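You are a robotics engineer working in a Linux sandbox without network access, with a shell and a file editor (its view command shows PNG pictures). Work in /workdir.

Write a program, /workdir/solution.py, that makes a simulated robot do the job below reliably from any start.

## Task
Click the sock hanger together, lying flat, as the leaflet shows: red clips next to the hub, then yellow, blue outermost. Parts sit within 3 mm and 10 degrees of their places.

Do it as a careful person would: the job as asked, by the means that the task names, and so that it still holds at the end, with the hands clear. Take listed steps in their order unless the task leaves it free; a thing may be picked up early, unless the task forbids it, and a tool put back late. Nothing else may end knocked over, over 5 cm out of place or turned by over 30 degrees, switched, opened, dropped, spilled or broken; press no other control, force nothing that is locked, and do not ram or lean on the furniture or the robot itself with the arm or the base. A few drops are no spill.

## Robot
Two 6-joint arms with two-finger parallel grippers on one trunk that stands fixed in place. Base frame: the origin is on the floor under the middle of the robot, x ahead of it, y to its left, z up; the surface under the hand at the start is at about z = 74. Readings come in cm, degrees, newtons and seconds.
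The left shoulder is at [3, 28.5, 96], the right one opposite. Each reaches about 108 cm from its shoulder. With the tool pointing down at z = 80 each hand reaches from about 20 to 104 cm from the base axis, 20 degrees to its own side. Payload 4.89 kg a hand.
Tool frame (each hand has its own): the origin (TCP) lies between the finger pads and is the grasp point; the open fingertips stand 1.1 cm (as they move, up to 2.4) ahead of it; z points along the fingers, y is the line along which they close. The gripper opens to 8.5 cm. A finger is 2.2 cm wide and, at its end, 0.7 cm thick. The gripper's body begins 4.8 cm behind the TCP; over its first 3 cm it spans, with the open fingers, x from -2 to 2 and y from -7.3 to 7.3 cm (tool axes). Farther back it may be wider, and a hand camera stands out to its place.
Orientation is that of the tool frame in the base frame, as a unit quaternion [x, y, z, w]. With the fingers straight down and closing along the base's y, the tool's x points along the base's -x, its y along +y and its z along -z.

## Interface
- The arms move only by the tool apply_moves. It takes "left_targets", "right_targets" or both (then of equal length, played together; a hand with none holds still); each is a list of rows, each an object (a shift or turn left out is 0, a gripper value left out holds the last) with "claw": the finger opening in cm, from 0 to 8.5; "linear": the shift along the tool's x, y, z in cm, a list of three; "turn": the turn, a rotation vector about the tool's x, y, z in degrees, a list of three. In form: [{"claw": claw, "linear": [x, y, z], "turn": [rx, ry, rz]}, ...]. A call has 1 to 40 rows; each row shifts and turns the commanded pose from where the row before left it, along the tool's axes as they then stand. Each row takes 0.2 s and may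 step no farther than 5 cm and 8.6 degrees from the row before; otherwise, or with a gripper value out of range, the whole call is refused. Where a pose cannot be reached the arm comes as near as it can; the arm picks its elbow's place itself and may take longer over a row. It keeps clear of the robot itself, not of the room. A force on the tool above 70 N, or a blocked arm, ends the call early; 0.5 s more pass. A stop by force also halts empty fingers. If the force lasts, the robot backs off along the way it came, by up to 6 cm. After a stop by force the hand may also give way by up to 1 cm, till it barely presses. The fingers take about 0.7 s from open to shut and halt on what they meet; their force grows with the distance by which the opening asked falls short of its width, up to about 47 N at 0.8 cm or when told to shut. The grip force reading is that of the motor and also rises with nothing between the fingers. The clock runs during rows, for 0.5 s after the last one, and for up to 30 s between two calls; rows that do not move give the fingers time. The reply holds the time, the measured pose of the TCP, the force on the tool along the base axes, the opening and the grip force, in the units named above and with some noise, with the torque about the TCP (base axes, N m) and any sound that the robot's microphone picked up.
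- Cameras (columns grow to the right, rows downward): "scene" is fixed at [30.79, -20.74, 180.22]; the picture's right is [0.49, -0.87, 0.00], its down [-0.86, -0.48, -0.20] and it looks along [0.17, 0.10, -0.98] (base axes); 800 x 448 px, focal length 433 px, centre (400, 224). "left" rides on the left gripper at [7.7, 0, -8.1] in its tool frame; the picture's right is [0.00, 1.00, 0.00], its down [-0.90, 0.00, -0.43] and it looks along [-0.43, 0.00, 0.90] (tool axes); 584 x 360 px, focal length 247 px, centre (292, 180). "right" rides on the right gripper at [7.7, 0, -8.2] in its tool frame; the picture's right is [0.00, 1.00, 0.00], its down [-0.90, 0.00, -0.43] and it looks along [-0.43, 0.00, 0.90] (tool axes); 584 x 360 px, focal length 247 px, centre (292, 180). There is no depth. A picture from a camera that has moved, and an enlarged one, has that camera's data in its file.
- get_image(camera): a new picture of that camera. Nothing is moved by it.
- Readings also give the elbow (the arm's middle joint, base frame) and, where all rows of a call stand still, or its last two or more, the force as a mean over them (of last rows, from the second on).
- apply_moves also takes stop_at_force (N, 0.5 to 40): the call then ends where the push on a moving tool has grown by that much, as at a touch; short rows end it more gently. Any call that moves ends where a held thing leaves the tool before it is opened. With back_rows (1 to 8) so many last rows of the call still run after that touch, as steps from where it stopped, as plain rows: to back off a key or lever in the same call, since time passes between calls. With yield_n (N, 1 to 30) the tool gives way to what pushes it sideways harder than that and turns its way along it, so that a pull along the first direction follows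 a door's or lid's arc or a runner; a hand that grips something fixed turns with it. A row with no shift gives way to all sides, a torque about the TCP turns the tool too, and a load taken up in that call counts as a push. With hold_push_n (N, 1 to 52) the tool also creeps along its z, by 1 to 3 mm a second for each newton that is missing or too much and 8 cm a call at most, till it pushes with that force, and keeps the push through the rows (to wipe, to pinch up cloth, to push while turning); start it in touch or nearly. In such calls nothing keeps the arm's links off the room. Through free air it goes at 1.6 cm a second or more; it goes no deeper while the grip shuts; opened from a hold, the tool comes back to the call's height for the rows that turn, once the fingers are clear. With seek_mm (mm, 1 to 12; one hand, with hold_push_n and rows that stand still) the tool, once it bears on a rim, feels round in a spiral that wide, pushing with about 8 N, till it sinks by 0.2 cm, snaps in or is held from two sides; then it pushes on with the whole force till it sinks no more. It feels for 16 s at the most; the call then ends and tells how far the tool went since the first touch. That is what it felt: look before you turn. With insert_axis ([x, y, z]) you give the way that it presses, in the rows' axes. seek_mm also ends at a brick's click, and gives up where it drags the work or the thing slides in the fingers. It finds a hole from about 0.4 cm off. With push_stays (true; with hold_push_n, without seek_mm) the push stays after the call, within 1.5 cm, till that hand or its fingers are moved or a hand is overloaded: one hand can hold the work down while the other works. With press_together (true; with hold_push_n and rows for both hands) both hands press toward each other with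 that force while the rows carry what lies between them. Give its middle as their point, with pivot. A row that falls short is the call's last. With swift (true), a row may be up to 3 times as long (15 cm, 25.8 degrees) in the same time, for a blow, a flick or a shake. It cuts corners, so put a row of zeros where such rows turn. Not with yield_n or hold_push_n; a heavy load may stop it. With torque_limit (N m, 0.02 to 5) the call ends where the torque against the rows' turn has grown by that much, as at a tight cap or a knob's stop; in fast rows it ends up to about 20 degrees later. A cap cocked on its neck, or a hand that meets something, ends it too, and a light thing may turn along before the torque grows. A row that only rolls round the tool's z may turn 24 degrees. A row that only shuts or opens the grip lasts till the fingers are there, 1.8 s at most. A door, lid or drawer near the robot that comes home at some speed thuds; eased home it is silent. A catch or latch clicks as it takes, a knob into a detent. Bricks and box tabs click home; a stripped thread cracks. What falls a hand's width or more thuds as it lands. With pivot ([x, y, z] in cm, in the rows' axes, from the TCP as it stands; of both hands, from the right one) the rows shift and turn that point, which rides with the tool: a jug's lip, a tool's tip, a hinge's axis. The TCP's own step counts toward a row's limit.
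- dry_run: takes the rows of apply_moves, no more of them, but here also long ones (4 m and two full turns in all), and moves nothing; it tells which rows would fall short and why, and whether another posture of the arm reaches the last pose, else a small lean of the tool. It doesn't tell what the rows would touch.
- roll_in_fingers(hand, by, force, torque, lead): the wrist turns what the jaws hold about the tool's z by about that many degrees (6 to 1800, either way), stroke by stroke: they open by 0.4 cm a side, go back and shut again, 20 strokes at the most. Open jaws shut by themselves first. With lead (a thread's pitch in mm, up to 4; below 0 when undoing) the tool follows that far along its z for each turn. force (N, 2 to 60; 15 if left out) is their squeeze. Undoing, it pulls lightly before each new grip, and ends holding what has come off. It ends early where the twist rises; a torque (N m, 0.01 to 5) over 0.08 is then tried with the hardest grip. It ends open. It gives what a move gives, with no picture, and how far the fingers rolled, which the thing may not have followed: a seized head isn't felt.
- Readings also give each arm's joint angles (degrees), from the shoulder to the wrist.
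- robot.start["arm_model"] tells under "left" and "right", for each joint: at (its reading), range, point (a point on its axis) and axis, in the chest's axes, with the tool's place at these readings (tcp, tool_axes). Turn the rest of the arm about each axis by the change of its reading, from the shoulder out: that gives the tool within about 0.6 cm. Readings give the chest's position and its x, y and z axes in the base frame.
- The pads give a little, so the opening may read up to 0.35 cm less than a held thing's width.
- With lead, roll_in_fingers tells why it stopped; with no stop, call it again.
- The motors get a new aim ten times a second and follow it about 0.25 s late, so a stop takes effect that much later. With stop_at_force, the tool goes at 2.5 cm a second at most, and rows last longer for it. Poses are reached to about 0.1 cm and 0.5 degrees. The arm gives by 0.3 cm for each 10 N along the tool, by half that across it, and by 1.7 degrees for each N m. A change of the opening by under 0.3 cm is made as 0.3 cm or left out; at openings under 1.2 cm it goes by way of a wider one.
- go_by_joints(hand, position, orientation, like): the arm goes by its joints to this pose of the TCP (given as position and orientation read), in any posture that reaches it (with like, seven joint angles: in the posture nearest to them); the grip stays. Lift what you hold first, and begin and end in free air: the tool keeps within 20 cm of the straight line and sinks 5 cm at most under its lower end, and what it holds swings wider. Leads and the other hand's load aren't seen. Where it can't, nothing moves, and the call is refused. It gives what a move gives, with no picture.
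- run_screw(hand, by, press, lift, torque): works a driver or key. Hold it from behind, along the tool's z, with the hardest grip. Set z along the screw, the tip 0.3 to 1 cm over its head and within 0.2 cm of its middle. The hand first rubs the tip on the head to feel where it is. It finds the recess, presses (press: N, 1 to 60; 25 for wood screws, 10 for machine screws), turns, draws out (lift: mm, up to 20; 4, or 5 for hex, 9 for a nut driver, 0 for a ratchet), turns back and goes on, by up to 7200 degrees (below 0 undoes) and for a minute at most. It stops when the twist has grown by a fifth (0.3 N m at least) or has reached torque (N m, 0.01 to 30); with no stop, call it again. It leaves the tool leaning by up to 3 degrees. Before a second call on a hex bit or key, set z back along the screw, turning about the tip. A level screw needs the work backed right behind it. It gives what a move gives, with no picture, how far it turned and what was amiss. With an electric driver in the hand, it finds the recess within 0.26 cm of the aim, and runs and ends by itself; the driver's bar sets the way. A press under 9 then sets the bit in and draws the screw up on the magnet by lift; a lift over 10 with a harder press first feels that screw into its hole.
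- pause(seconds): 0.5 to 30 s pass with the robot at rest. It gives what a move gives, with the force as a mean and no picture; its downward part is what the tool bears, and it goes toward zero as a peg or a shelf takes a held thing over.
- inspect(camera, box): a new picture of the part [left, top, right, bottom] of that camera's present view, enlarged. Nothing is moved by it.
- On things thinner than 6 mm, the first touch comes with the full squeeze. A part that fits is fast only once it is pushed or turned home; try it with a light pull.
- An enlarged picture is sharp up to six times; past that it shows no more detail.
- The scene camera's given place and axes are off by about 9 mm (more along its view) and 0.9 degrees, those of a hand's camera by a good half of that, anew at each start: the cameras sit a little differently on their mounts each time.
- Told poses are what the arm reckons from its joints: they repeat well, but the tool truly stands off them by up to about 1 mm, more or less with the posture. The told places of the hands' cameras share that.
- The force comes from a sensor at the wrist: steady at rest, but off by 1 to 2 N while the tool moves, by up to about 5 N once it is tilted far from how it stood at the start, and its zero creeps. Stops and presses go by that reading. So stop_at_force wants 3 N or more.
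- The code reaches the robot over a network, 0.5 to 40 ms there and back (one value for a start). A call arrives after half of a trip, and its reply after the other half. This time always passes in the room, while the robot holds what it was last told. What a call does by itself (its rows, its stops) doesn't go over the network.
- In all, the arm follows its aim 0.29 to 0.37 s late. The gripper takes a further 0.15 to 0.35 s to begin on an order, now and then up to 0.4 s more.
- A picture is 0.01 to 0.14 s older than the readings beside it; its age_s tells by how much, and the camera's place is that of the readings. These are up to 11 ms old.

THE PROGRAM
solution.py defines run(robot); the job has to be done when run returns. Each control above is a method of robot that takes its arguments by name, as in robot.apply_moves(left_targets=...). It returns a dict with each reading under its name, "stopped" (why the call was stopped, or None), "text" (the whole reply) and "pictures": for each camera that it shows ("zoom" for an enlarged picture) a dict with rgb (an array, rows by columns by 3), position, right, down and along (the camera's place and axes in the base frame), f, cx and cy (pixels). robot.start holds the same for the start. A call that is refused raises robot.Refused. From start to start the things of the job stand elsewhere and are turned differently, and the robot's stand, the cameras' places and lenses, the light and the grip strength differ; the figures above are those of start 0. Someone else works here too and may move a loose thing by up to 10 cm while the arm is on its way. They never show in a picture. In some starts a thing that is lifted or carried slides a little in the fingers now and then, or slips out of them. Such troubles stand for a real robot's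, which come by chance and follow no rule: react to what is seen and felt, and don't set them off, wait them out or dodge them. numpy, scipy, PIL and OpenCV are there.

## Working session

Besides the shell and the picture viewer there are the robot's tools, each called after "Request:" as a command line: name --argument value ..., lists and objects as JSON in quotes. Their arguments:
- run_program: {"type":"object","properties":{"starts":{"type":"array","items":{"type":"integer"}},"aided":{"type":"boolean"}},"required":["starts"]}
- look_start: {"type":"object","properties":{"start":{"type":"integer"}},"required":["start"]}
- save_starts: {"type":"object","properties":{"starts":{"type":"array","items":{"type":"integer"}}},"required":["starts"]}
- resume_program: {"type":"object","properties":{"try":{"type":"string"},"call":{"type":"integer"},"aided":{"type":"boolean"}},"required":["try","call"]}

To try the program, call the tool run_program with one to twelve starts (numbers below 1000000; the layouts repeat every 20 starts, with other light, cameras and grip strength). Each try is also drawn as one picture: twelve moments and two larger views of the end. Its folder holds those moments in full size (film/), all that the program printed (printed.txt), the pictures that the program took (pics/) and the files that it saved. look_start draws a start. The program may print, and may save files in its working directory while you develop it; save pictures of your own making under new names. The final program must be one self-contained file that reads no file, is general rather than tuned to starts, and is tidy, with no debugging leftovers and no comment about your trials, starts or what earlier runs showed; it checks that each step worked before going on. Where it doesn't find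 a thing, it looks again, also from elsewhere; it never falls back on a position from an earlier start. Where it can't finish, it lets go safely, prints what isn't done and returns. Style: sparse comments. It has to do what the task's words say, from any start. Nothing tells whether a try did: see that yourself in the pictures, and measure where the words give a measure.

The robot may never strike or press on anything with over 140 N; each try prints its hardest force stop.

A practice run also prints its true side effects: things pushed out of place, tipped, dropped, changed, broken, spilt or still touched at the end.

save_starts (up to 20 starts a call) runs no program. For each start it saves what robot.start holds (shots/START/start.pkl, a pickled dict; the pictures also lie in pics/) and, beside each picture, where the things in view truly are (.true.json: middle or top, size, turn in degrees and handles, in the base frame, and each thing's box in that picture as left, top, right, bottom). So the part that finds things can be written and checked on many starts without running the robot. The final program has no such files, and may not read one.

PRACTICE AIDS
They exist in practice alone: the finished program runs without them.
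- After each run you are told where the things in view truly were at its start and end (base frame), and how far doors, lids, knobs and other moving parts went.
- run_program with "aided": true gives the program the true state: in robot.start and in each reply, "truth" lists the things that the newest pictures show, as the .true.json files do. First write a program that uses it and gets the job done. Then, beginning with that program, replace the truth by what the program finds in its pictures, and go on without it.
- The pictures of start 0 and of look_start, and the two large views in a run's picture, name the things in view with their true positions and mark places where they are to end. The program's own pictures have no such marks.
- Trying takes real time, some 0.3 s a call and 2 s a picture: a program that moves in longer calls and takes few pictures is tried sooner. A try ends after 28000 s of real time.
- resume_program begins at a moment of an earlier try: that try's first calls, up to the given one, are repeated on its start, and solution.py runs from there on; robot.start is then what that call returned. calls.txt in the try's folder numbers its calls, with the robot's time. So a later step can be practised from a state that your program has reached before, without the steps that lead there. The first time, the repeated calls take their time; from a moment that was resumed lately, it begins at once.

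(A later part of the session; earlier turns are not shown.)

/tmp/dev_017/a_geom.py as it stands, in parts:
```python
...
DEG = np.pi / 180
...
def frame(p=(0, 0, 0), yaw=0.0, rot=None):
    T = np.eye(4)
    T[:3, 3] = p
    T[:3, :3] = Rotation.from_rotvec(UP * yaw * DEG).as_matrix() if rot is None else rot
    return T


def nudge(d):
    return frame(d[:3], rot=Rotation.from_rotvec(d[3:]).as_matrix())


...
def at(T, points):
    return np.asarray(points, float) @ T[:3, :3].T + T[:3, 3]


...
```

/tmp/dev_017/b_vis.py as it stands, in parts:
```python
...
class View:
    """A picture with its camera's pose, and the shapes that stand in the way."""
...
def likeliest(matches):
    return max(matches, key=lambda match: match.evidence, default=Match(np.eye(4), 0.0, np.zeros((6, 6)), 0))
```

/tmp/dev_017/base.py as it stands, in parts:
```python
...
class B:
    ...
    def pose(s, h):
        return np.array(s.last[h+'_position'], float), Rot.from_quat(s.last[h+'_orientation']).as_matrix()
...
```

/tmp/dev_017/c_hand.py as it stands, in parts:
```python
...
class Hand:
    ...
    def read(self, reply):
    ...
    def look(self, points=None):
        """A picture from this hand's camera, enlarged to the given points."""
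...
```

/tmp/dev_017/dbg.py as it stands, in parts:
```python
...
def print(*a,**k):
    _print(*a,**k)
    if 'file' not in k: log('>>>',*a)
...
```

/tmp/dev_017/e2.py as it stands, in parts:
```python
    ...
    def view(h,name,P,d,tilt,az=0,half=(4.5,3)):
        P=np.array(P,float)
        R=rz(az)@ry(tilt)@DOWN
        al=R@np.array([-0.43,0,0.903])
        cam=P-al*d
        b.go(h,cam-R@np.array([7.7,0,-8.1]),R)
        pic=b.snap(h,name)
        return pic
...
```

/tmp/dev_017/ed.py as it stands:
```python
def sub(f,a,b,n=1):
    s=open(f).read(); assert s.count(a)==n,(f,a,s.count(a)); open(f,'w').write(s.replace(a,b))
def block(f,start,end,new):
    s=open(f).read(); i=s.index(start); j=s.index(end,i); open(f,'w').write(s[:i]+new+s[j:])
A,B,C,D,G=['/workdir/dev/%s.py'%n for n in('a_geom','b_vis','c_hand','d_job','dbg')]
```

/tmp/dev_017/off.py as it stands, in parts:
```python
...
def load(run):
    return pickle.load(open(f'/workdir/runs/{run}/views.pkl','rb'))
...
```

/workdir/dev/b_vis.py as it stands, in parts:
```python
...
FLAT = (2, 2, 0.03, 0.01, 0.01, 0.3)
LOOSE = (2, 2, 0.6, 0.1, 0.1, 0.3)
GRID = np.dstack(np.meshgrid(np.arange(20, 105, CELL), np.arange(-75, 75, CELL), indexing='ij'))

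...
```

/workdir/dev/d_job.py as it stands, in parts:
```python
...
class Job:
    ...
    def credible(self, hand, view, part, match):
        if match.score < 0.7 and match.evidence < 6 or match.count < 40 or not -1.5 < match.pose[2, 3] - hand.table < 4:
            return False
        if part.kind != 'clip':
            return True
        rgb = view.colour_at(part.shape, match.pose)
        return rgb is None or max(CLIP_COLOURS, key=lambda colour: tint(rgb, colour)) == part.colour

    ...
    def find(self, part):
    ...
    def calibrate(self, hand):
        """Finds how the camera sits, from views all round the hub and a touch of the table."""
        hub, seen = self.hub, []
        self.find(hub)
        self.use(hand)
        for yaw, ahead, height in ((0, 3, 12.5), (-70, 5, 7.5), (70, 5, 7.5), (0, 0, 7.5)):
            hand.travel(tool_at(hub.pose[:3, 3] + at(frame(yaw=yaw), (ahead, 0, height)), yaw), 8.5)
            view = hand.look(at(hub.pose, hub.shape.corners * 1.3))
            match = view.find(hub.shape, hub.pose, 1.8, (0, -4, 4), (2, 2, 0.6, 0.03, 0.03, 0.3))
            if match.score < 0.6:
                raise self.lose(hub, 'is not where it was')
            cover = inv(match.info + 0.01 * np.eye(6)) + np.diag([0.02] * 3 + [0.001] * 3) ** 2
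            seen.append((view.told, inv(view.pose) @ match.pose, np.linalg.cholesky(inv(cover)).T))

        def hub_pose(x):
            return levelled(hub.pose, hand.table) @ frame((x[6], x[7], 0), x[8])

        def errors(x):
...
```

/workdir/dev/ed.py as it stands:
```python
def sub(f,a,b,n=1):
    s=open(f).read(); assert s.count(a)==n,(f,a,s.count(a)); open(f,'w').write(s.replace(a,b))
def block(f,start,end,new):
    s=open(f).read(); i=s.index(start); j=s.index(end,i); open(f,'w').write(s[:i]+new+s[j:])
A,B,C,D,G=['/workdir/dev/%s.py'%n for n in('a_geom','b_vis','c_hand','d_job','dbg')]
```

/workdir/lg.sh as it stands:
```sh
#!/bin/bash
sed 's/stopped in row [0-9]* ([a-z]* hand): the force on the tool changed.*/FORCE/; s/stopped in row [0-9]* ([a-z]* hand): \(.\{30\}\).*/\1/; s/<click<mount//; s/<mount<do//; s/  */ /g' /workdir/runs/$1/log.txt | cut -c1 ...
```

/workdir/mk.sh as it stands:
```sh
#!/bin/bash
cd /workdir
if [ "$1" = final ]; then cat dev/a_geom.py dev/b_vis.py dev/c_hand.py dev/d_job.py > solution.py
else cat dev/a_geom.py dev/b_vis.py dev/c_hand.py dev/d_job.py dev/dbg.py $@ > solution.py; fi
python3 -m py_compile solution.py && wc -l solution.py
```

Request:
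run_program --starts '[320,323,324,325,326,328,330,331,333,334,336,337]'

```text
start 320: the program ran to its end; ended at 423 s after 253 calls; force stops 0; side effects: none; picture: runs/022_start320/film.png
truly, at the start (base frame, cm): hanger hub middle [60.3, -6.0, 75.0], turned -111.0 degrees; left hanger arm middle [57.4, 31.4, 75.2], turned 7.0 degrees; right hanger arm middle [57.6, 26.0, 75.2], turned 7.0 degrees; hanger hook middle [64.5, 20.9, 75.2], turned -83.0 degrees; hub cover middle [51.1, 19.4, 75.0], turned -83.0 degrees; red sock clip middle [64.3, -32.1, 75.1], turned -85.0 degrees; yellow sock clip middle [52.2, -43.5, 75.1], turned -85.0 degrees; blue sock clip middle [51.7, -38.3, 75.1], turned -85.0 degrees; red sock clip middle [65.1, -42.5, 75.1], turned -85.0 degrees; yellow sock clip middle [51.3, -33.1, 75.1], turned -85.0 degrees; blue sock clip middle [64.7, -37.3, 75.1], turned -85.0 degrees; grey clip tray middle [57.0, -37.9, 74.5], turned -85.0 degrees; grey arm tray middle [57.9, 25.5, 74.5], turned -83.0 degrees; sock hanger leaflet middle [89.4, -2.8, 87.3], turned -85.0 degrees
truly, at the end (base frame, cm): hanger hub middle [61.0, -5.8, 75.1], turned -112.0 degrees; left hanger arm middle [64.3, 3.0, 74.7], turned -112.0 degrees; right hanger arm middle [57.3, -14.5, 74.7], turned -112.0 degrees; hanger hook middle [67.4, -8.4, 74.7], turned -112.0 degrees; hub cover middle [61.0, -5.8, 76.0], turned 159.0 degrees; red sock clip middle [54.8, -10.9, 74.6], turned -113.0 degrees; yellow sock clip middle [53.1, -15.1, 74.6], turned -112.0 degrees; blue sock clip middle [51.4, -19.3, 74.6], turned -111.0 degrees; red sock clip middle [60.1, 2.2, 74.6], turned -112.0 degrees; yellow sock clip middle [61.7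, 6.4, 74.6], turned -112.0 degrees; blue sock clip middle [63.4, 10.6, 74.6], turned -112.0 degrees; grey clip tray middle [57.0, -37.9, 74.5], turned -85.0 degrees; grey arm tray middle [57.9, 25.5, 74.5], turned -83.0 degrees
Trying again: the red clip of the left arm is not where it was
The hanger is clicked together.

start 323: the program ran to its end; ended at 410 s after 252 calls; force stops 0; side effects: none; picture: runs/022_start323/film.png
truly, at the start (base frame, cm): hanger hub middle [56.1, 5.8, 75.0], turned -95.0 degrees; left hanger arm middle [51.7, 46.0, 75.2], turned 0.0 degrees; right hanger arm middle [51.3, 40.6, 75.2], turned 0.0 degrees; hanger hook middle [57.4, 34.7, 75.2], turned -90.0 degrees; hub cover middle [44.0, 34.8, 75.0], turned -90.0 degrees; red sock clip middle [59.2, -17.3, 75.1], turned -91.0 degrees; yellow sock clip middle [46.1, -27.4, 75.1], turned -91.0 degrees; blue sock clip middle [46.1, -22.2, 75.1], turned -91.0 degrees; red sock clip middle [59.0, -27.7, 75.1], turned -91.0 degrees; yellow sock clip middle [46.2, -17.0, 75.1], turned -91.0 degrees; blue sock clip middle [59.1, -22.5, 75.1], turned -91.0 degrees; grey clip tray middle [51.4, -22.3, 74.5], turned -91.0 degrees; grey arm tray middle [51.5, 40.0, 74.5], turned -90.0 degrees; sock hanger leaflet middle [82.7, 3.5, 87.3], turned -91.0 degrees
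truly, at the end (base frame, cm): hanger hub middle [55.6, 8.5, 75.1], turned -95.0 degrees; left hanger arm middle [56.1, 17.9, 74.7], turned -94.0 degrees; right hanger arm middle [54.6, -0.8, 74.7], turned -95.0 degrees; hanger hook middle [62.5, 8.0, 74.7], turned -95.0 degrees; hub cover middle [55.6, 8.5, 76.0], turned 171.0 degrees; red sock clip middle [51.2, 1.8, 74.6], turned -95.0 degrees; yellow sock clip middle [52.6, 20.4, 74.6], turned -95.0 degrees; blue sock clip middle [50.5, -7.2, 74.6], turned -94.0 degrees; red sock clip middle [52.3, 15.9, 74.6], turned -95.0 degrees; yellow sock clip middle [50.8, -2.7, 74.6], turned -95.0 degrees; blue sock clip middle [53.0, 24.9, 74.6], turned -94.0 degrees; grey arm tray middle [51.5, 40.0, 74.5], turned -90.0 degrees; grey clip tray middle [51.4, -22.3, 74.5], turned -91.0 degrees
The hanger is clicked together.

start 324: the program ran to its end; ended at 400 s after 243 calls; force stops 0; side effects: none; picture: runs/022_start324/film.png
truly, at the start (base frame, cm): hanger hub middle [63.5, 6.4, 75.0], turned -87.0 degrees; left hanger arm middle [65.5, 46.2, 75.2], turned -2.0 degrees; right hanger arm middle [65.0, 40.8, 75.2], turned -2.0 degrees; hanger hook middle [71.0, 34.8, 75.2], turned -92.0 degrees; hub cover middle [57.5, 35.3, 75.0], turned -92.0 degrees; red sock clip middle [69.8, -17.8, 75.1], turned -92.0 degrees; yellow sock clip middle [56.3, -27.7, 75.1], turned -92.0 degrees; blue sock clip middle [56.6, -22.5, 75.1], turned -92.0 degrees; red sock clip middle [69.3, -28.2, 75.1], turned -92.0 degrees; yellow sock clip middle [56.8, -17.3, 75.1], turned -92.0 degrees; blue sock clip middle [69.5, -23.0, 75.1], turned -92.0 degrees; grey arm tray middle [65.2, 40.3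, 74.5], turned -92.0 degrees; grey clip tray middle [61.8, -22.7, 74.5], turned -92.0 degrees
truly, at the end (base frame, cm): hanger hub middle [61.9, 9.4, 75.1], turned -85.0 degrees; left hanger arm middle [60.8, 18.7, 74.7], turned -85.0 degrees; right hanger arm middle [62.4, 0.0, 74.7], turned -86.0 degrees; hanger hook middle [68.7, 9.9, 74.7], turned -86.0 degrees; hub cover middle [61.9, 9.4, 76.0], turned -173.0 degrees; red sock clip middle [58.6, 2.0, 74.6], turned -85.0 degrees; yellow sock clip middle [57.0, 20.6, 74.6], turned -85.0 degrees; blue sock clip middle [59.3, -6.9, 74.6], turned -86.0 degrees; red sock clip middle [57.4, 16.1, 74.6], turned -85.0 degrees; yellow sock clip middle [58.9, -2.5, 74.6], turned -85.0 degrees; blue sock clip middle [56.7, 25.1, 74.6], turned -85.0 degrees; grey arm tray middle [65.2, 40.3, 74.5], turned -92.0 degrees
The hanger is clicked together.

start 325: the program ran to its end; ended at 409 s after 238 calls; force stops 0; side effects: none; picture: runs/022_start325/film.png
truly, at the start (base frame, cm): hanger hub middle [65.9, 0.1, 75.0], turned -104.0 degrees; left hanger arm middle [60.8, 36.0, 75.2], turned 3.0 degrees; right hanger arm middle [60.7, 30.6, 75.2], turned 3.0 degrees; hanger hook middle [67.1, 25.1, 75.2], turned -87.0 degrees; hub cover middle [53.7, 24.5, 75.0], turned -87.0 degrees; red sock clip middle [67.5, -29.0, 75.1], turned -90.0 degrees; yellow sock clip middle [54.5, -39.4, 75.1], turned -90.0 degrees; blue sock clip middle [54.5, -34.2, 75.1], turned -90.0 degrees; red sock clip middle [67.5, -39.4, 75.1], turned -90.0 degrees; yellow sock clip middle [54.5, -29.0, 75.1], turned -90.0 degrees; blue sock clip middle [67.5, -34.2, 75.1], turned -90.0 degrees; grey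 clip tray middle [59.8, -34.2, 74.5], turned -90.0 degrees; grey arm tray middle [60.9, 30.1, 74.5], turned -87.0 degrees; sock hanger leaflet middle [86.2, -4.0, 87.3], turned -89.0 degrees
truly, at the end (base frame, cm): hanger hub middle [57.2, -1.6, 75.1], turned -102.0 degrees; left hanger arm middle [58.9, 7.7, 74.7], turned -102.0 degrees; right hanger arm middle [55.0, -10.7, 74.7], turned -102.0 degrees; hanger hook middle [63.9, -3.0, 74.7], turned -102.0 degrees; hub cover middle [57.2, -1.6, 76.0], turned 171.0 degrees; red sock clip middle [51.9, -7.7, 74.6], turned -102.0 degrees; yellow sock clip middle [55.8, 10.6, 74.6], turned -102.0 degrees; blue sock clip middle [56.7, 15.0, 74.6], turned -102.0 degrees; red sock clip middle [54.8, 6.2, 74.6], turned -102.0 degrees; yellow sock clip middle [51.0, -12.1, 74.6], turned -102.0 degrees; blue sock clip middle [50.1, -16.6, 74.6], turned -101.0 degrees; grey clip tray middle [59.8, -34.2, 74.5], turned -90.0 degrees; grey arm tray middle [60.9, 30.1, 74.5], turned -87.0 degrees
The hanger is clicked together.

start 326: the program ran to its end; ended at 446 s after 268 calls; force stops 0; side effects: none; picture: runs/022_start326/film.png
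truly, at the start (base frame, cm): hanger hub middle [64.8, -0.4, 75.0], turned -109.0 degrees; left hanger arm middle [60.2, 36.1, 75.2], turned 2.0 degrees; right hanger arm middle [60.0, 30.7, 75.2], turned 2.0 degrees; hanger hook middle [66.3, 25.1, 75.2], turned -88.0 degrees; hub cover middle [52.2, 23.9, 75.0], turned -47.0 degrees; red sock clip middle [66.5, -27.1, 75.1], turned -89.0 degrees; yellow sock clip middle [53.7, -37.7, 75.1], turned -89.0 degrees; blue sock clip middle [53.6, -32.5, 75.1], turned -89.0 degrees; red sock clip middle [66.7, -37.5, 75.1], turned -89.0 degrees; yellow sock clip middle [53.5, -27.3, 75.1], turned -89.0 degrees; blue sock clip middle [66.6, -32.3, 75.1], turned -89.0 degrees; grey arm tray middle [60.2, 30.2, 74.5], turned -88.0 degrees; grey clip tray middle [58.9, -32.4, 74.5], turned -89.0 degrees; sock hanger leaflet middle [87.8, -5.6, 87.3], turned -83.0 degrees
truly, at the end (base frame, cm): hanger hub middle [60.8, -1.6, 75.1], turned -114.0 degrees; left hanger arm middle [64.4, 7.1, 74.7], turned -114.0 degrees; right hanger arm middle [56.7, -10.1, 74.7], turned -114.0 degrees; hanger hook middle [67.0, -4.4, 74.7], turned -114.0 degrees; hub cover middle [60.8, -1.6, 76.0], turned -73.0 degrees; red sock clip middle [54.3, -6.5, 74.6], turned -114.0 degrees; yellow sock clip middle [62.0, 10.6, 74.6], turned -114.0 degrees; blue sock clip middle [63.8, 14.7, 74.6], turned -114.0 degrees; red sock clip middle [60.1, 6.5, 74.6], turned -114.0 degrees; yellow sock clip middle [52.5, -10.6, 74.6], turned -114.0 degrees; blue sock clip middle [50.7, -14.7, 74.6], turned -114.0 degrees; grey clip tray middle [58.9, -32.4, 74.5], turned -89.0 degrees; grey arm tray middle [60.4, 30.5, 74.5], turned -89.0 degrees
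Trying again: the red clip of the right arm is not where it was
The hanger is clicked together.

start 328: the program ran to its end; ended at 452 s after 259 calls; force stops 0; side effects: none; picture: runs/022_start328/film.png
truly, at the start (base frame, cm): hanger hub middle [60.7, -8.9, 75.0], turned -95.0 degrees; left hanger arm middle [55.9, 31.3, 75.2], turned 5.0 degrees; right hanger arm middle [56.0, 25.9, 75.2], turned 5.0 degrees; hanger hook middle [63.2, 19.9, 75.2], turned 88.0 degrees; hub cover middle [49.2, 19.5, 75.0], turned -85.0 degrees; red sock clip middle [63.9, -34.0, 75.1], turned -92.0 degrees; yellow sock clip middle [50.6, -44.0, 75.1], turned -92.0 degrees; blue sock clip middle [50.8, -38.8, 75.1], turned -92.0 degrees; red sock clip middle [63.6, -44.4, 75.1], turned -92.0 degrees; yellow sock clip middle [50.9, -33.6, 75.1], turned -92.0 degrees; blue sock clip middle [63.7, -39.2, 75.1], turned -92.0 degrees; grey clip tray middle [56.0, -38.9, 74.5], turned -92.0 degrees; grey arm tray middle [56.2, 25.4, 74.5], turned -85.0 degrees; sock hanger leaflet middle [86.0, -0.9, 87.3], turned -84.0 degrees
truly, at the end (base frame, cm): hanger hub middle [60.8, -8.9, 75.1], turned -94.0 degrees; left hanger arm middle [61.3, 0.5, 74.7], turned -95.0 degrees; right hanger arm middle [59.8, -18.2, 74.7], turned -94.0 degrees; hanger hook middle [67.6, -9.4, 74.7], turned -95.0 degrees; hub cover middle [60.8, -8.9, 76.0], turned 179.0 degrees; red sock clip middle [56.4, -15.7, 74.6], turned -94.0 degrees; yellow sock clip middle [57.9, 3.0, 74.6], turned -95.0 degrees; blue sock clip middle [55.7, -24.6, 74.6], turned -95.0 degrees; red sock clip middle [57.5, -1.5, 74.6], turned -95.0 degrees; yellow sock clip middle [56.0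, -20.2, 74.6], turned -94.0 degrees; blue sock clip middle [58.2, 7.5, 74.6], turned -95.0 degrees; grey clip tray middle [56.0, -38.9, 74.5], turned -92.0 degrees; grey arm tray middle [56.2, 25.4, 74.5], turned -85.0 degrees
Trying again: the hook needs another grip
The hanger is clicked together.

start 330: the program ran to its end; ended at 349 s after 211 calls; force stops 0; side effects: none; picture: runs/022_start330/film.png
truly, at the start (base frame, cm): hanger hub middle [60.4, 11.4, 75.0], turned -89.0 degrees; left hanger arm middle [60.0, 50.8, 75.2], turned -9.0 degrees; right hanger arm middle [58.8, 45.5, 75.2], turned -9.0 degrees; hanger hook middle [63.9, 38.8, 75.2], turned -99.0 degrees; hub cover middle [50.6, 41.0, 75.0], turned -99.0 degrees; red sock clip middle [64.2, -12.5, 75.1], turned -94.0 degrees; yellow sock clip middle [50.5, -22.0, 75.1], turned -94.0 degrees; blue sock clip middle [50.9, -16.9, 75.1], turned -94.0 degrees; red sock clip middle [63.5, -22.9, 75.1], turned -94.0 degrees; yellow sock clip middle [51.2, -11.7, 75.1], turned -94.0 degrees; blue sock clip middle [63.8, -17.7, 75.1], turned -94.0 degrees; grey clip tray middle [56.1, -17.2, 74.5], turned -94.0 degrees; grey arm tray middle [58.9, 44.9, 74.5], turned -99.0 degrees; sock hanger leaflet middle [87.4, 14.5, 87.3], turned -92.0 degrees
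truly, at the end (base frame, cm): hanger hub middle [60.4, 11.4, 75.0], turned -89.0 degrees; left hanger arm middle [60.0, 50.8, 75.2], turned -9.0 degrees; right hanger arm middle [58.8, 45.5, 75.2], turned -9.0 degrees; hanger hook middle [63.9, 38.8, 75.2], turned -99.0 degrees; hub cover middle [50.6, 41.0, 75.0], turned -99.0 degrees; red sock clip middle [64.2, -12.5, 75.1], turned -94.0 degrees; yellow sock clip middle [50.5, -22.0, 75.1], turned -94.0 degrees; blue sock clip middle [50.9, -16.9, 75.1], turned -94.0 degrees; red sock clip middle [63.5, -22.9, 75.1], turned -94.0 degrees; yellow sock clip middle [51.2, -11.7, 75.1], turned -94.0 degrees; blue sock clip middle [63.8, -17.7, 75.1], turned -94.0 degrees; grey arm tray middle [58.9, 44.9, 74.5], turned -99.0 degrees
Trying again: the hub is not where it was
Trying again: the hub is not where it was
Trying again: the hub is not where it was
Trying again: the hub is not where it was
Trying again: the hub is not where it was
Trying again: the hub is not where it was
Trying again: the hub is not where it was
Trying again: the hub is not where it was
Trying again: the hub is not where it was
Trying again: the hub is not where it was
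Trying again: the hub is not where it was
Trying again: the hub is not where it was
Trying again: the hub is not where it was
Trying again: the hub is not where it was
Trying again: the hub is not where it was
Trying again: the hub is not where it was
Trying again: the hub is not where it was
Trying again: the hub is not where it was
Trying again: the hub is not where it was
Trying again: the hub is not where it was
Stopped: the hub is not where it was
Not clicked on: right arm, left arm, hook, cover, red clip of the right arm, red clip of the left arm, yellow clip of the right arm, yellow clip of the left arm, blue clip of the right arm, blue clip of the left arm

start 331: the program ran to its end; ended at 555 s after 317 calls; force stops 0; side effects: none; picture: runs/022_start331/film.png
truly, at the start (base frame, cm): hanger hub middle [58.0, -7.5, 75.0], turned -103.0 degrees; left hanger arm middle [57.7, 31.2, 75.2], turned 1.0 degrees; right hanger arm middle [57.4, 25.7, 75.2], turned 1.0 degrees; hanger hook middle [63.7, 20.0, 75.2], turned -89.0 degrees; hub cover middle [49.0, 18.7, 75.0], turned -160.0 degrees; red sock clip middle [65.0, -31.6, 75.1], turned -81.0 degrees; yellow sock clip middle [53.9, -43.9, 75.1], turned -81.0 degrees; blue sock clip middle [53.1, -38.8, 75.1], turned -81.0 degrees; red sock clip middle [66.7, -41.8, 75.1], turned -81.0 degrees; yellow sock clip middle [52.2, -33.7, 75.1], turned -81.0 degrees; blue sock clip middle [65.9, -36.7, 75.1], turned -81.0 degrees; grey arm tray middle [57.6, 25.2, 74.5], turned -89.0 degrees; grey clip tray middle [58.3, -37.9, 74.5], turned -81.0 degrees; sock hanger leaflet middle [86.8, 0.4, 87.3], turned -82.0 degrees
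truly, at the end (base frame, cm): hanger hub middle [58.2, -7.2, 75.1], turned -105.0 degrees; left hanger arm middle [60.4, 2.0, 74.7], turned -105.0 degrees; right hanger arm middle [55.6, -16.2, 74.7], turned -105.0 degrees; hanger hook middle [64.8, -8.9, 74.7], turned -105.0 degrees; hub cover middle [58.2, -7.2, 76.0], turned 95.0 degrees; red sock clip middle [52.7, -13.1, 74.6], turned -105.0 degrees; yellow sock clip middle [51.5, -17.4, 74.6], turned -105.0 degrees; blue sock clip middle [50.4, -21.8, 74.6], turned -105.0 degrees; red sock clip middle [56.3, 0.7, 74.6], turned -105.0 degrees; yellow sock clip middle [57.4, 5.0, 74.6], turned -105.0 degrees; blue sock clip middle [58.6, 9.4, 74.6], turned -105.0 degrees; grey clip tray middle [58.3, -37.9, 74.5], turned -81.0 degrees; grey arm tray middle [57.6, 25.2, 74.5], turned -89.0 degrees
Trying again: the red clip of the left arm is not where it was
Trying again: the red clip of the left arm needs another grip
Trying again: the yellow clip of the right arm slipped out
Trying again: the yellow clip of the right arm needs another grip
Trying again: the blue clip of the left arm slipped out
Trying again: the blue clip of the left arm needs another grip
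The hanger is clicked together.

start 333: the program ran to its end; ended at 453 s after 269 calls; force stops 0; side effects: none; picture: runs/022_start333/film.png
truly, at the start (base frame, cm): hanger hub middle [71.5, 2.2, 75.0], turned -72.0 degrees; left hanger arm middle [67.8, 40.8, 75.2], turned -1.0 degrees; right hanger arm middle [67.3, 35.5, 75.2], turned -1.0 degrees; hanger hook middle [73.4, 29.5, 75.2], turned -91.0 degrees; hub cover middle [60.0, 29.8, 75.0], turned -91.0 degrees; red sock clip middle [71.8, -21.3, 75.1], turned -86.0 degrees; yellow sock clip middle [59.6, -32.6, 75.1], turned -86.0 degrees; blue sock clip middle [59.2, -27.4, 75.1], turned -86.0 degrees; red sock clip middle [72.6, -31.6, 75.1], turned -86.0 degrees; yellow sock clip middle [58.9, -22.2, 75.1], turned -86.0 degrees; blue sock clip middle [72.2, -26.4, 75.1], turned -86.0 degrees; grey clip tray middle [64.5, -27.0, 74.5], turned -86.0 degrees; grey arm tray middle [67.5, 34.9, 74.5], turned -91.0 degrees
truly, at the end (base frame, cm): hanger hub middle [67.0, 5.6, 75.1], turned -60.0 degrees; left hanger arm middle [62.0, 13.6, 74.7], turned -60.0 degrees; right hanger arm middle [71.5, -2.6, 74.7], turned -60.0 degrees; hanger hook middle [72.9, 9.1, 74.7], turned -60.0 degrees; hub cover middle [67.0, 5.6, 76.0], turned -97.0 degrees; red sock clip middle [67.2, -2.5, 74.6], turned -60.0 degrees; yellow sock clip middle [57.8, 13.7, 74.6], turned -60.0 degrees; blue sock clip middle [71.8, -10.2, 74.6], turned -59.0 degrees; red sock clip middle [60.1, 9.8, 74.6], turned -60.0 degrees; yellow sock clip middle [69.5, -6.4, 74.6], turned -60.0 degrees; blue sock clip middle [55.5, 17.5, 74.6], turned -59.0 degrees; grey arm tray middle [67.5, 34.9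, 74.5], turned -91.0 degrees; grey clip tray middle [64.5, -27.0, 74.5], turned -86.0 degrees
Trying again: the right arm is not where it was
The hanger is clicked together.

start 334: the program ran to its end; ended at 428 s after 267 calls; force stops 0; side effects: none; picture: runs/022_start334/film.png
truly, at the start (base frame, cm): hanger hub middle [61.7, 6.0, 75.0], turned -82.0 degrees; left hanger arm middle [55.8, 40.7, 75.2], turned -6.0 degrees; right hanger arm middle [54.9, 35.3, 75.2], turned -6.0 degrees; hanger hook middle [60.4, 28.9, 75.2], turned -96.0 degrees; hub cover middle [47.0, 30.4, 75.0], turned -96.0 degrees; red sock clip middle [66.3, -22.3, 75.1], turned -85.0 degrees; yellow sock clip middle [54.3, -33.8, 75.1], turned -85.0 degrees; blue sock clip middle [53.8, -28.7, 75.1], turned -85.0 degrees; red sock clip middle [67.2, -32.7, 75.1], turned -85.0 degrees; yellow sock clip middle [53.3, -23.5, 75.1], turned -85.0 degrees; blue sock clip middle [66.7, -27.5, 75.1], turned -85.0 degrees; grey arm tray middle [55.0, 34.8, 74.5], turned -96.0 degrees; grey clip tray middle [59.1, -28.2, 74.5], turned -85.0 degrees
truly, at the end (base frame, cm): hanger hub middle [62.3, 5.4, 75.1], turned -56.0 degrees; left hanger arm middle [56.9, 13.1, 74.7], turned -56.0 degrees; right hanger arm middle [67.3, -2.5, 74.7], turned -56.0 degrees; hanger hook middle [68.0, 9.2, 74.7], turned -56.0 degrees; hub cover middle [62.3, 5.4, 76.0], turned -122.0 degrees; red sock clip middle [63.0, -2.6, 74.6], turned -57.0 degrees; yellow sock clip middle [52.6, 12.9, 74.6], turned -56.0 degrees; blue sock clip middle [50.1, 16.6, 74.6], turned -56.0 degrees; red sock clip middle [55.2, 9.1, 74.6], turned -56.0 degrees; yellow sock clip middle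 [65.5, -6.3, 74.6], turned -57.0 degrees; blue sock clip middle [68.0, -10.1, 74.6], turned -56.0 degrees; grey arm tray middle [55.0, 34.8, 74.5], turned -96.0 degrees; grey clip tray middle [59.1, -28.2, 74.5], turned -85.0 degrees
The hanger is clicked together.

start 336: the program ran to its end; ended at 421 s after 266 calls; force stops 0; side effects: none; picture: runs/022_start336/film.png
truly, at the start (base frame, cm): hanger hub middle [72.6, 9.1, 75.0], turned -113.0 degrees; left hanger arm middle [67.2, 46.2, 75.2], turned 2.0 degrees; right hanger arm middle [66.9, 40.8, 75.2], turned 2.0 degrees; hanger hook middle [73.3, 35.2, 75.2], turned -88.0 degrees; hub cover middle [59.8, 34.8, 75.0], turned -88.0 degrees; red sock clip middle [74.3, -18.7, 75.1], turned -89.0 degrees; yellow sock clip middle [61.4, -29.3, 75.1], turned -89.0 degrees; blue sock clip middle [61.3, -24.1, 75.1], turned -89.0 degrees; red sock clip middle [74.4, -29.1, 75.1], turned -89.0 degrees; yellow sock clip middle [61.3, -18.9, 75.1], turned -89.0 degrees; blue sock clip middle [74.3, -23.9, 75.1], turned -89.0 degrees; grey clip tray middle [66.6, -24.0, 74.5], turned -89.0 degrees; grey arm tray middle [67.2, 40.3, 74.5], turned -88.0 degrees
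truly, at the end (base frame, cm): hanger hub middle [69.3, 8.8, 75.1], turned -67.0 degrees; left hanger arm middle [65.3, 17.3, 74.7], turned -66.0 degrees; right hanger arm middle [72.8, 0.0, 74.7], turned -67.0 degrees; hanger hook middle [75.6, 11.5, 74.7], turned -67.0 degrees; hub cover middle [69.3, 8.8, 76.0], turned -99.0 degrees; red sock clip middle [68.5, 0.8, 74.6], turned -67.0 degrees; yellow sock clip middle [61.1, 17.9, 74.6], turned -66.0 degrees; blue sock clip middle [59.3, 22.0, 74.6], turned -66.0 degrees; red sock clip middle [62.9, 13.7, 74.6], turned -66.0 degrees; yellow sock clip middle [70.3, -3.4, 74.6], turned -67.0 degrees; blue sock clip middle [72.1, -7.5, 74.6], turned -67.0 degrees; grey arm tray middle [67.2, 40.3, 74.5], turned -88.0 degrees; sock hanger leaflet middle [94.5, 3.0, 87.3], turned -91.0 degrees
Trying again: the right arm is not where it was
The hanger is clicked together.

start 337: the program ran to its end; ended at 404 s after 248 calls; force stops 0; side effects: none; picture: runs/022_start337/film.png
truly, at the start (base frame, cm): hanger hub middle [61.3, 13.2, 75.0], turned -129.0 degrees; left hanger arm middle [59.5, 50.9, 75.2], turned -6.0 degrees; right hanger arm middle [58.5, 45.6, 75.2], turned -6.0 degrees; hanger hook middle [64.0, 39.1, 75.2], turned -96.0 degrees; hub cover middle [50.7, 40.7, 75.0], turned -96.0 degrees; red sock clip middle [62.0, -11.6, 75.1], turned -89.0 degrees; yellow sock clip middle [49.1, -22.1, 75.1], turned -89.0 degrees; blue sock clip middle [49.1, -16.9, 75.1], turned -89.0 degrees; red sock clip middle [62.1, -22.0, 75.1], turned -89.0 degrees; yellow sock clip middle [49.0, -11.8, 75.1], turned -89.0 degrees; blue sock clip middle [62.1, -16.8, 75.1], turned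 -89.0 degrees; grey arm tray middle [58.7, 45.0, 74.5], turned -96.0 degrees; grey clip tray middle [54.4, -16.9, 74.5], turned -89.0 degrees; sock hanger leaflet middle [83.0, 7.8, 87.3], turned -81.0 degrees
truly, at the end (base frame, cm): hanger hub middle [54.5, 13.7, 75.1], turned -81.0 degrees; left hanger arm middle [52.8, 23.0, 74.7], turned -81.0 degrees; right hanger arm middle [55.7, 4.4, 74.7], turned -81.0 degrees; hanger hook middle [61.3, 14.8, 74.7], turned -81.0 degrees; hub cover middle [54.5, 13.7, 76.0], turned -124.0 degrees; red sock clip middle [51.8, 6.1, 74.6], turned -82.0 degrees; yellow sock clip middle [48.9, 24.5, 74.6], turned -81.0 degrees; blue sock clip middle [53.2, -2.8, 74.6], turned -81.0 degrees; red sock clip middle [49.6, 20.1, 74.6], turned -80.0 degrees; yellow sock clip middle [52.5, 1.7, 74.6], turned -81.0 degrees; blue sock clip middle [48.2, 29.0, 74.6], turned -81.0 degrees; grey arm tray middle [58.7, 45.0, 74.5], turned -96.0 degrees
The hanger is clicked together.
```

```bash
cd /workdir && W=160 ./lg.sh 022_start330 | grep -v "^ t[0-9]" | sed -n 1,42p | grep -v "recognise \(clip\|.* arm\|hook\|cover\)"; ls runs/022_start330 | grep -i "calib\|hub" | head -14
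```

```text
 ov001 recognise hub score 0.20 n 308 moved [-1.07 -1.14 0.06 | -2.5 2.6 171.5] at [50.93 40.86 74.36] yaw 171.5 tilt 2.4
 ov002 recognise hub score 0.86 n 311 moved [-0.85 0.12 1.30 | 0.4 -0.9 -89.4] at [60.15 11.12 75.6 ] yaw -89.4 tilt 0.9
survey lost ['right arm', 'left arm']
 ov021 calibrate hub score 0.87 n 289 moved [-0.13 -0.17 1.59 | 0.3 -0.1 0.1] at [59.98 11.25 75.59] yaw -89.3 tilt 0.3
 ov022 calibrate hub score 0.42 n 286 moved [-0.55 -0.11 1.20 | -0.2 -0.5 1.7] at [60.04 11.66 75.2 ] yaw -87.7 tilt 0.6
>>> Trying again: the hub is not where it was
 ov023 recognise hub score 0.87 n 295 moved [-0.49 -0.06 1.31 | 0.3 -0.4 -89.3] at [60.01 11.19 75.61] yaw -89.3 tilt 0.4
 ov024 calibrate hub score 0.88 n 289 moved [-0.06 -0.03 1.60 | 0.4 -0.1 0.1] at [59.98 11.25 75.6 ] yaw -89.3 tilt 0.4
 ov025 calibrate hub score 0.41 n 281 moved [-0.43 0.04 1.16 | -0.1 -1.0 1.8] at [60.05 11.62 75.16] yaw -87.6 tilt 1.0
>>> Trying again: the hub is not where it was
 ov026 recognise hub score 0.88 n 296 moved [-0.50 -0.04 1.35 | 0.3 -0.4 -89.3] at [60. 11.21 75.65] yaw -89.3 tilt 0.5
 ov027 calibrate hub score 0.86 n 289 moved [-0.05 -0.00 1.60 | 0.3 -0.1 0.0] at [59.99 11.25 75.6 ] yaw -89.3 tilt 0.3
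 ov028 calibrate hub score 0.81 n 288 moved [-0.58 0.08 1.59 | 0.1 -0.2 0.1] at [60.07 11.79 75.59] yaw -89.2 tilt 0.2
 ov029 calibrate hub score 0.85 n 295 moved [0.25 0.41 1.61 | 0.1 0.2 -0.1] at [60.41 10.96 75.61] yaw -89.4 tilt 0.2
 ov030 calibrate hub score 0.26 n 300 moved [0.22 0.86 0.45 | 0.5 0.7 5.7] at [60.86 11. 74.45] yaw -83.6 tilt 0.9
>>> Trying again: the hub is not where it was
 ov031 recognise hub score 0.88 n 296 moved [-0.72 -0.06 1.33 | 0.3 -0.4 -89.3] at [60.03 11.19 75.63] yaw -89.3 tilt 0.4
 ov032 calibrate hub score 0.86 n 289 moved [-0.06 -0.05 1.59 | 0.2 -0.2 -0.1] at [59.99 11.25 75.59] yaw -89.3 tilt 0.3
 ov033 calibrate hub score 0.81 n 288 moved [-0.60 0.06 1.60 | 0.1 -0.2 0.0] at [60.08 11.79 75.6 ] yaw -89.2 tilt 0.2
 ov034 calibrate hub score 0.83 n 282 moved [0.23 0.37 1.60 | 0.2 0.2 -0.1] at [60.41 10.97 75.6 ] yaw -89.4 tilt 0.3
 ov035 calibrate hub score 0.27 n 294 moved [0.13 0.78 0.47 | 1.4 -0.9 3.1] at [60.81 11.07 74.47] yaw -86.2 tilt 1.7
>>> Trying again: the hub is not where it was
 ov036 recognise hub score 0.88 n 296 moved [-0.50 -0.04 1.32 | 0.3 -0.4 -89.3] at [60. 11.21 75.62] yaw -89.3 tilt 0.5
 ov037 calibrate hub score 0.87 n 289 moved [-0.01 -0.01 1.60 | 0.3 -0.1 0.0] at [59.99 11.22 75.6 ] yaw -89.3 tilt 0.3
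ov001_recognise_hub.jpg
ov002_recognise_hub.jpg
ov021_calibrate_hub.jpg
ov022_calibrate_hub.jpg
ov023_recognise_hub.jpg
ov024_calibrate_hub.jpg
ov025_calibrate_hub.jpg
ov026_recognise_hub.jpg
ov027_calibrate_hub.jpg
ov028_calibrate_hub.jpg
ov029_calibrate_hub.jpg
ov030_calibrate_hub.jpg
ov031_recognise_hub.jpg
ov032_calibrate_hub.jpg
```

```bash
cd /workdir && cat runs/*/log.txt | grep "^calibrated" | sed 's/[][|]//g' | python3 -c "
import sys,numpy as np
R=np.array([[float(x) for x in l.split()[2:8]]+[float(l.split()[-1])] for l in sys.stdin])
_,i=np.unique(np.round(R[:,:3]/0.15),axis=0,return_index=True); R=R[i]
print(len(R),'mean',R.mean(0).round(2),'\nsd',R.std(0).round(2),'\nmin',R.min(0),'\nmax',R.max(0))"; python3 - <<'EOF'
import json,glob,numpy as np
for s in ('022_start330','022_start331','022_start320'):
    for c in ('left','right'):
        d=json.load(open(f'/workdir/runs/{s}/pics/000_{c}.json')); print(s,c,{k:d[k] for k in d if k in('f','position','along')})
EOF
```

```text
91 mean [-1.000e-02  1.000e-02  5.000e-02  4.000e-02  2.000e-02  0.000e+00
  7.399e+01] 
sd [0.28 0.33 0.52 0.33 0.3  0.3  0.03] 
min [-0.7  -0.62 -1.35 -0.8  -0.8  -0.7  73.91] 
max [ 0.59  0.62  1.36  0.9   0.8   0.7  74.11]
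022_start330 left {'position': [50.85, 28.83, 107.06], 'along': [0.4311, -0.0002, -0.9023], 'f': 246.9}
022_start330 right {'position': [54.66, -22.09, 106.1], 'along': [0.4283, -0.0003, -0.9037], 'f': 246.9}
022_start331 left {'position': [56.81, 17.35, 112.51], 'along': [0.4305, 0.0005, -0.9026], 'f': 246.9}
022_start331 right {'position': [47.72, -34.96, 114.64], 'along': [0.4306, 0.0007, -0.9025], 'f': 246.9}
022_start320 left {'position': [47.98, 6.44, 115.1], 'along': [0.4312, -0.0011, -0.9023], 'f': 246.9}
022_start320 right {'position': [52.93, -49.81, 113.04], 'along': [0.4322, -0.0016, -0.9018], 'f': 246.9}
```

View /workdir/runs/022_start330/ov030_calibrate_hub.jpg

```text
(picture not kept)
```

```bash
cd /workdir && python3 - <<'EOF'
exec(open('/workdir/dev/ed.py').read())
sub(D,'''            view = hand.look(at(hub.pose, hub.shape.corners * 1.3))
            match = view.find(hub.shape, hub.pose, 1.8, (0, -4, 4), (2, 2, 0.6, 0.03, 0.03, 0.3))
''','''            view = hand.look(at(hub.pose, hub.shape.corners * 1.6))
            match = likeliest(view.find(hub.shape, frame(depth * view.pose[:3, 2]) @ hub.pose, 2.2, (0, -4, 4), SURVEYING)
                              for depth in (-2, -1, 0, 1, 2))
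''')
sub(B,'''LOOSE = (2, 2, 0.6, 0.1, 0.1, 0.3)
''','''LEVEL = (2, 2, 0.6, 0.03, 0.03, 0.3)
LOOSE = (2, 2, 0.6, 0.1, 0.1, 0.3)
''')
sub(D,'SURVEYING','LEVEL')
sub(D,'not -1.5 < match.pose[2, 3] - hand.table < 4','not -2.8 < match.pose[2, 3] - hand.table < 4')
EOF
cat > dev/cam.py <<'EOF'

_CAM={401:(0.8,-0.8,2.1,1,-1,1),402:(-0.8,0.8,-2.1,-1,1,1),404:(0.9,0.9,-1.6,1,1,-1),409:(-0.9,-0.9,1.6,-1,-1,-1)}.get(int(_os.getcwd().split('start')[-1]))
_vi=View.__init__
def _v(self,picture,fix,blockers=()):
    _vi(self,picture,fix,blockers)
    if _CAM:
        self.told=self.told@nudge(np.array(_CAM)*(1,1,1,DEG,DEG,DEG)); self.pose=self.told@fix
View.__init__=_v
EOF
./mk.sh dev/cam.py
```

```text
1314 solution.py
```

Request:
run_program --starts '[330,401,402,404,409]'

```text
start 330: the program ran to its end; ended at 452 s after 272 calls; force stops 0; side effects: none; picture: runs/023_start330/film.png
truly, at the start (base frame, cm): hanger hub middle [60.4, 11.4, 75.0], turned -89.0 degrees; left hanger arm middle [60.0, 50.8, 75.2], turned -9.0 degrees; right hanger arm middle [58.8, 45.5, 75.2], turned -9.0 degrees; hanger hook middle [63.9, 38.8, 75.2], turned -99.0 degrees; hub cover middle [50.6, 41.0, 75.0], turned -99.0 degrees; red sock clip middle [64.2, -12.5, 75.1], turned -94.0 degrees; yellow sock clip middle [50.5, -22.0, 75.1], turned -94.0 degrees; blue sock clip middle [50.9, -16.9, 75.1], turned -94.0 degrees; red sock clip middle [63.5, -22.9, 75.1], turned -94.0 degrees; yellow sock clip middle [51.2, -11.7, 75.1], turned -94.0 degrees; blue sock clip middle [63.8, -17.7, 75.1], turned -94.0 degrees; grey clip tray middle [56.1, -17.2, 74.5], turned -94.0 degrees; grey arm tray middle [58.9, 44.9, 74.5], turned -99.0 degrees; sock hanger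 leaflet middle [87.4, 14.5, 87.3], turned -92.0 degrees
truly, at the end (base frame, cm): hanger hub middle [54.2, 11.8, 75.1], turned -88.0 degrees; left hanger arm middle [53.6, 21.2, 74.7], turned -88.0 degrees; right hanger arm middle [54.3, 2.4, 74.7], turned -88.0 degrees; hanger hook middle [61.1, 12.0, 74.7], turned -89.0 degrees; hub cover middle [54.2, 11.8, 76.0], turned 172.0 degrees; red sock clip middle [50.6, 4.6, 74.6], turned -88.0 degrees; yellow sock clip middle [49.9, 23.3, 74.6], turned -88.0 degrees; blue sock clip middle [50.9, -4.4, 74.6], turned -88.0 degrees; red sock clip middle [50.1, 18.7, 74.6], turned -87.0 degrees; yellow sock clip middle [50.7, 0.1, 74.6], turned -88.0 degrees; blue sock clip middle [49.7, 27.8, 74.6], turned -88.0 degrees; grey arm tray middle [58.9, 44.9, 74.5], turned -99.0 degrees
Trying again: the hub is not where it was
The hanger is clicked together.

start 401: the program ran to its end; ended at 639 s after 257 calls; force stops 0; side effects: none; picture: runs/023_start401/film.png
truly, at the start (base frame, cm): hanger hub middle [63.8, 1.7, 75.0], turned -75.0 degrees; left hanger arm middle [63.1, 35.9, 75.2], turned -6.0 degrees; right hanger arm middle [62.1, 30.5, 75.2], turned -6.0 degrees; hanger hook middle [67.6, 24.0, 75.2], turned -96.0 degrees; hub cover middle [54.2, 25.6, 75.0], turned -96.0 degrees; red sock clip middle [69.4, -27.9, 75.1], turned -95.0 degrees; yellow sock clip middle [55.5, -37.0, 75.1], turned -95.0 degrees; blue sock clip middle [55.9, -31.9, 75.1], turned -95.0 degrees; red sock clip middle [68.4, -38.2, 75.1], turned -95.0 degrees; yellow sock clip middle [56.4, -26.7, 75.1], turned -95.0 degrees; blue sock clip middle [68.9, -33.1, 75.1], turned -95.0 degrees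; grey clip tray middle [61.2, -32.3, 74.5], turned -95.0 degrees; grey arm tray middle [62.3, 30.0, 74.5], turned -96.0 degrees
truly, at the end (base frame, cm): hanger hub middle [63.8, 1.7, 75.0], turned -75.0 degrees; left hanger arm middle [63.1, 35.9, 75.2], turned -6.0 degrees; right hanger arm middle [62.1, 30.5, 75.2], turned -6.0 degrees; hanger hook middle [67.6, 24.0, 75.2], turned -96.0 degrees; hub cover middle [54.2, 25.6, 75.0], turned -96.0 degrees; red sock clip middle [69.4, -27.9, 75.1], turned -95.0 degrees; yellow sock clip middle [55.5, -37.0, 75.1], turned -95.0 degrees; blue sock clip middle [55.9, -31.9, 75.1], turned -95.0 degrees; red sock clip middle [68.4, -38.2, 75.1], turned -95.0 degrees; yellow sock clip middle [56.4, -26.7, 75.1], turned -95.0 degrees; blue sock clip middle [68.9, -33.1, 75.1], turned -95.0 degrees; grey clip tray middle [61.2, -32.3, 74.5], turned -95.0 degrees; grey arm tray middle [62.3, 30.0, 74.5], turned -96.0 degrees
Trying again: the hub is not where it was
Trying again: the hub is not where it was
Trying again: the hub is not where it was
Trying again: the hub is not where it was
Trying again: the hub is not where it was
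Trying again: the hub is not where it was
Trying again: the hub is not where it was
Trying again: the hub is not where it was
Trying again: the hub is not where it was
Trying again: the hub is not where it was
Trying again: the hub is not where it was
Trying again: the hub is not where it was
Trying again: the hub is not where it was
Trying again: the hub is not where it was
Trying again: the hub is not where it was
Trying again: the hub is not where it was
Trying again: the hub is not where it was
Trying again: the hub is not where it was
Trying again: the hub is not where it was
Trying again: the hub is not where it was
Stopped: the hub is not where it was
Not clicked on: right arm, left arm, hook, cover, red clip of the right arm, red clip of the left arm, yellow clip of the right arm, yellow clip of the left arm, blue clip of the right arm, blue clip of the left arm

start 402: the program ran to its end; ended at 1204 s after 611 calls; force stops 0; side effects: none; picture: runs/023_start402/film.png
truly, at the start (base frame, cm): hanger hub middle [49.7, 11.0, 75.0], turned -77.0 degrees; left hanger arm middle [45.2, 45.7, 75.2], turned 2.0 degrees; right hanger arm middle [44.9, 40.3, 75.2], turned 2.0 degrees; hanger hook middle [51.3, 34.6, 75.2], turned -88.0 degrees; hub cover middle [37.8, 34.3, 75.0], turned -88.0 degrees; red sock clip middle [52.7, -19.3, 75.1], turned -93.0 degrees; yellow sock clip middle [39.2, -29.0, 75.1], turned -93.0 degrees; blue sock clip middle [39.5, -23.8, 75.1], turned -93.0 degrees; red sock clip middle [52.2, -29.7, 75.1], turned -93.0 degrees; yellow sock clip middle [39.7, -18.6, 75.1], turned -93.0 degrees; blue sock clip middle [52.5, -24.5, 75.1], turned -93.0 degrees; sock hanger leaflet middle [75.6, 6.3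, 87.3], turned -81.0 degrees; grey clip tray middle [44.7, -24.1, 74.5], turned -93.0 degrees; grey arm tray middle [45.2, 39.7, 74.5], turned -88.0 degrees
truly, at the end (base frame, cm): hanger hub middle [44.4, 7.1, 75.1], turned -110.0 degrees; left hanger arm middle [36.6, 19.2, 74.7], turned -105.0 degrees; right hanger arm middle [41.0, -1.6, 74.7], turned -110.0 degrees; hanger hook middle [52.6, 4.4, 75.2], turned 167.0 degrees; hub cover middle [50.4, 20.0, 75.0], turned -172.0 degrees; red sock clip middle [52.7, -19.3, 75.1], turned -93.0 degrees; yellow sock clip middle [39.2, -29.0, 75.1], turned -93.0 degrees; blue sock clip middle [39.5, -23.8, 75.1], turned -93.0 degrees; red sock clip middle [52.2, -29.7, 75.1], turned -93.0 degrees; yellow sock clip middle [39.7, -18.6, 75.1], turned -93.0 degrees; blue sock clip middle [52.5, -24.5, 75.1], turned -93.0 degrees; grey clip tray middle [44.7, -24.1, 74.5], turned -93.0 degrees
Trying again: the hub is not where it was
Trying again: the left arm needs another grip
Trying again: the left arm needs another grip
Trying again: the left arm needs another grip
Trying again: the left arm needs another grip
Trying again: the left arm needs another grip
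Trying again: the left arm needs another grip
Trying again: the left arm needs another grip
Trying again: the left arm needs another grip
Trying again: the left arm needs another grip
Trying again: the left arm needs another grip
Trying again: the left arm needs another grip
Trying again: the left arm needs another grip
Trying again: the left arm needs another grip
Trying again: the left arm needs another grip
Trying again: the left arm needs another grip
Trying again: the left arm needs another grip
Trying again: the left arm needs another grip
Trying again: the left arm needs another grip
Trying again: the left arm needs another grip
Trying again: the left arm needs another grip
Stopped: the left arm needs another grip
Not clicked on: left arm, hook, cover, red clip of the right arm, red clip of the left arm, yellow clip of the right arm, yellow clip of the left arm, blue clip of the right arm, blue clip of the left arm

start 404: the program ran to its end; ended at 426 s after 266 calls; force stops 0; side effects: none; picture: runs/023_start404/film.png
truly, at the start (base frame, cm): hanger hub middle [63.5, 6.4, 75.0], turned -87.0 degrees; left hanger arm middle [65.5, 46.2, 75.2], turned -2.0 degrees; right hanger arm middle [65.0, 40.8, 75.2], turned -2.0 degrees; hanger hook middle [71.0, 34.8, 75.2], turned -92.0 degrees; hub cover middle [57.5, 35.3, 75.0], turned -92.0 degrees; red sock clip middle [69.8, -17.8, 75.1], turned -92.0 degrees; yellow sock clip middle [56.3, -27.7, 75.1], turned -92.0 degrees; blue sock clip middle [56.6, -22.5, 75.1], turned -92.0 degrees; red sock clip middle [69.3, -28.2, 75.1], turned -92.0 degrees; yellow sock clip middle [56.8, -17.3, 75.1], turned -92.0 degrees; blue sock clip middle [69.5, -23.0, 75.1], turned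 -92.0 degrees; grey arm tray middle [65.2, 40.3, 74.5], turned -92.0 degrees; grey clip tray middle [61.8, -22.7, 74.5], turned -92.0 degrees
truly, at the end (base frame, cm): hanger hub middle [64.0, 9.4, 75.1], turned -78.0 degrees; left hanger arm middle [61.8, 18.5, 74.7], turned -78.0 degrees; right hanger arm middle [65.6, 0.1, 74.7], turned -79.0 degrees; hanger hook middle [70.7, 10.7, 74.7], turned -79.0 degrees; hub cover middle [64.0, 9.4, 76.0], turned -173.0 degrees; red sock clip middle [61.6, 1.6, 74.6], turned -79.0 degrees; yellow sock clip middle [57.8, 19.9, 74.6], turned -78.0 degrees; blue sock clip middle [63.4, -7.2, 74.6], turned -78.0 degrees; red sock clip middle [58.7, 15.5, 74.6], turned -78.0 degrees; yellow sock clip middle [62.5, -2.8, 74.6], turned -78.0 degrees; blue sock clip middle [56.8, 24.3, 74.6], turned -78.0 degrees; grey arm tray middle [65.2, 40.3, 74.5], turned -92.0 degrees
Trying again: the red clip of the left arm is not where it was
The hanger is clicked together.

start 409: the program ran to its end; ended at 447 s after 274 calls; force stops 0; side effects: none; picture: runs/023_start409/film.png
truly, at the start (base frame, cm): hanger hub middle [64.1, -2.0, 75.0], turned -94.0 degrees; left hanger arm middle [61.6, 36.1, 75.2], turned 12.0 degrees; right hanger arm middle [62.3, 30.8, 75.2], turned 12.0 degrees; hanger hook middle [69.5, 26.3, 75.2], turned -78.0 degrees; hub cover middle [56.3, 23.7, 75.0], turned -78.0 degrees; red sock clip middle [68.1, -28.4, 75.1], turned -88.0 degrees; yellow sock clip middle [55.5, -39.2, 75.1], turned -88.0 degrees; blue sock clip middle [55.3, -34.0, 75.1], turned -88.0 degrees; red sock clip middle [68.5, -38.8, 75.1], turned -88.0 degrees; yellow sock clip middle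 [55.1, -28.8, 75.1], turned -88.0 degrees; blue sock clip middle [68.3, -33.6, 75.1], turned -88.0 degrees; grey clip tray middle [60.6, -33.9, 74.5], turned -88.0 degrees; grey arm tray middle [62.6, 30.3, 74.5], turned -78.0 degrees
truly, at the end (base frame, cm): hanger hub middle [63.6, -3.6, 75.1], turned -118.0 degrees; left hanger arm middle [67.8, 4.8, 74.7], turned -118.0 degrees; right hanger arm middle [58.9, -11.8, 74.7], turned -119.0 degrees; hanger hook middle [69.7, -6.9, 74.7], turned -118.0 degrees; hub cover middle [63.6, -3.6, 76.0], turned 167.0 degrees; red sock clip middle [63.5, 4.4, 74.6], turned -118.0 degrees; yellow sock clip middle [54.7, -12.0, 74.6], turned -119.0 degrees; blue sock clip middle [67.8, 12.4, 74.6], turned -118.0 degrees; red sock clip middle [56.9, -8.0, 74.6], turned -119.0 degrees; yellow sock clip middle [65.7, 8.4, 74.6], turned -118.0 degrees; blue sock clip middle [52.5, -15.9, 74.6], turned -118.0 degrees; grey clip tray middle [60.6, -33.9, 74.5], turned -88.0 degrees; grey arm tray middle [62.6, 30.3, 74.5], turned -78.0 degrees
Trying again: the red clip of the right arm is not where it was
Trying again: the red clip of the left arm is not where it was
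Trying again: the yellow clip of the right arm is not where it was
Trying again: the yellow clip of the left arm is not where it was
Trying again: the blue clip of the right arm is not where it was
The hanger is clicked together.
```

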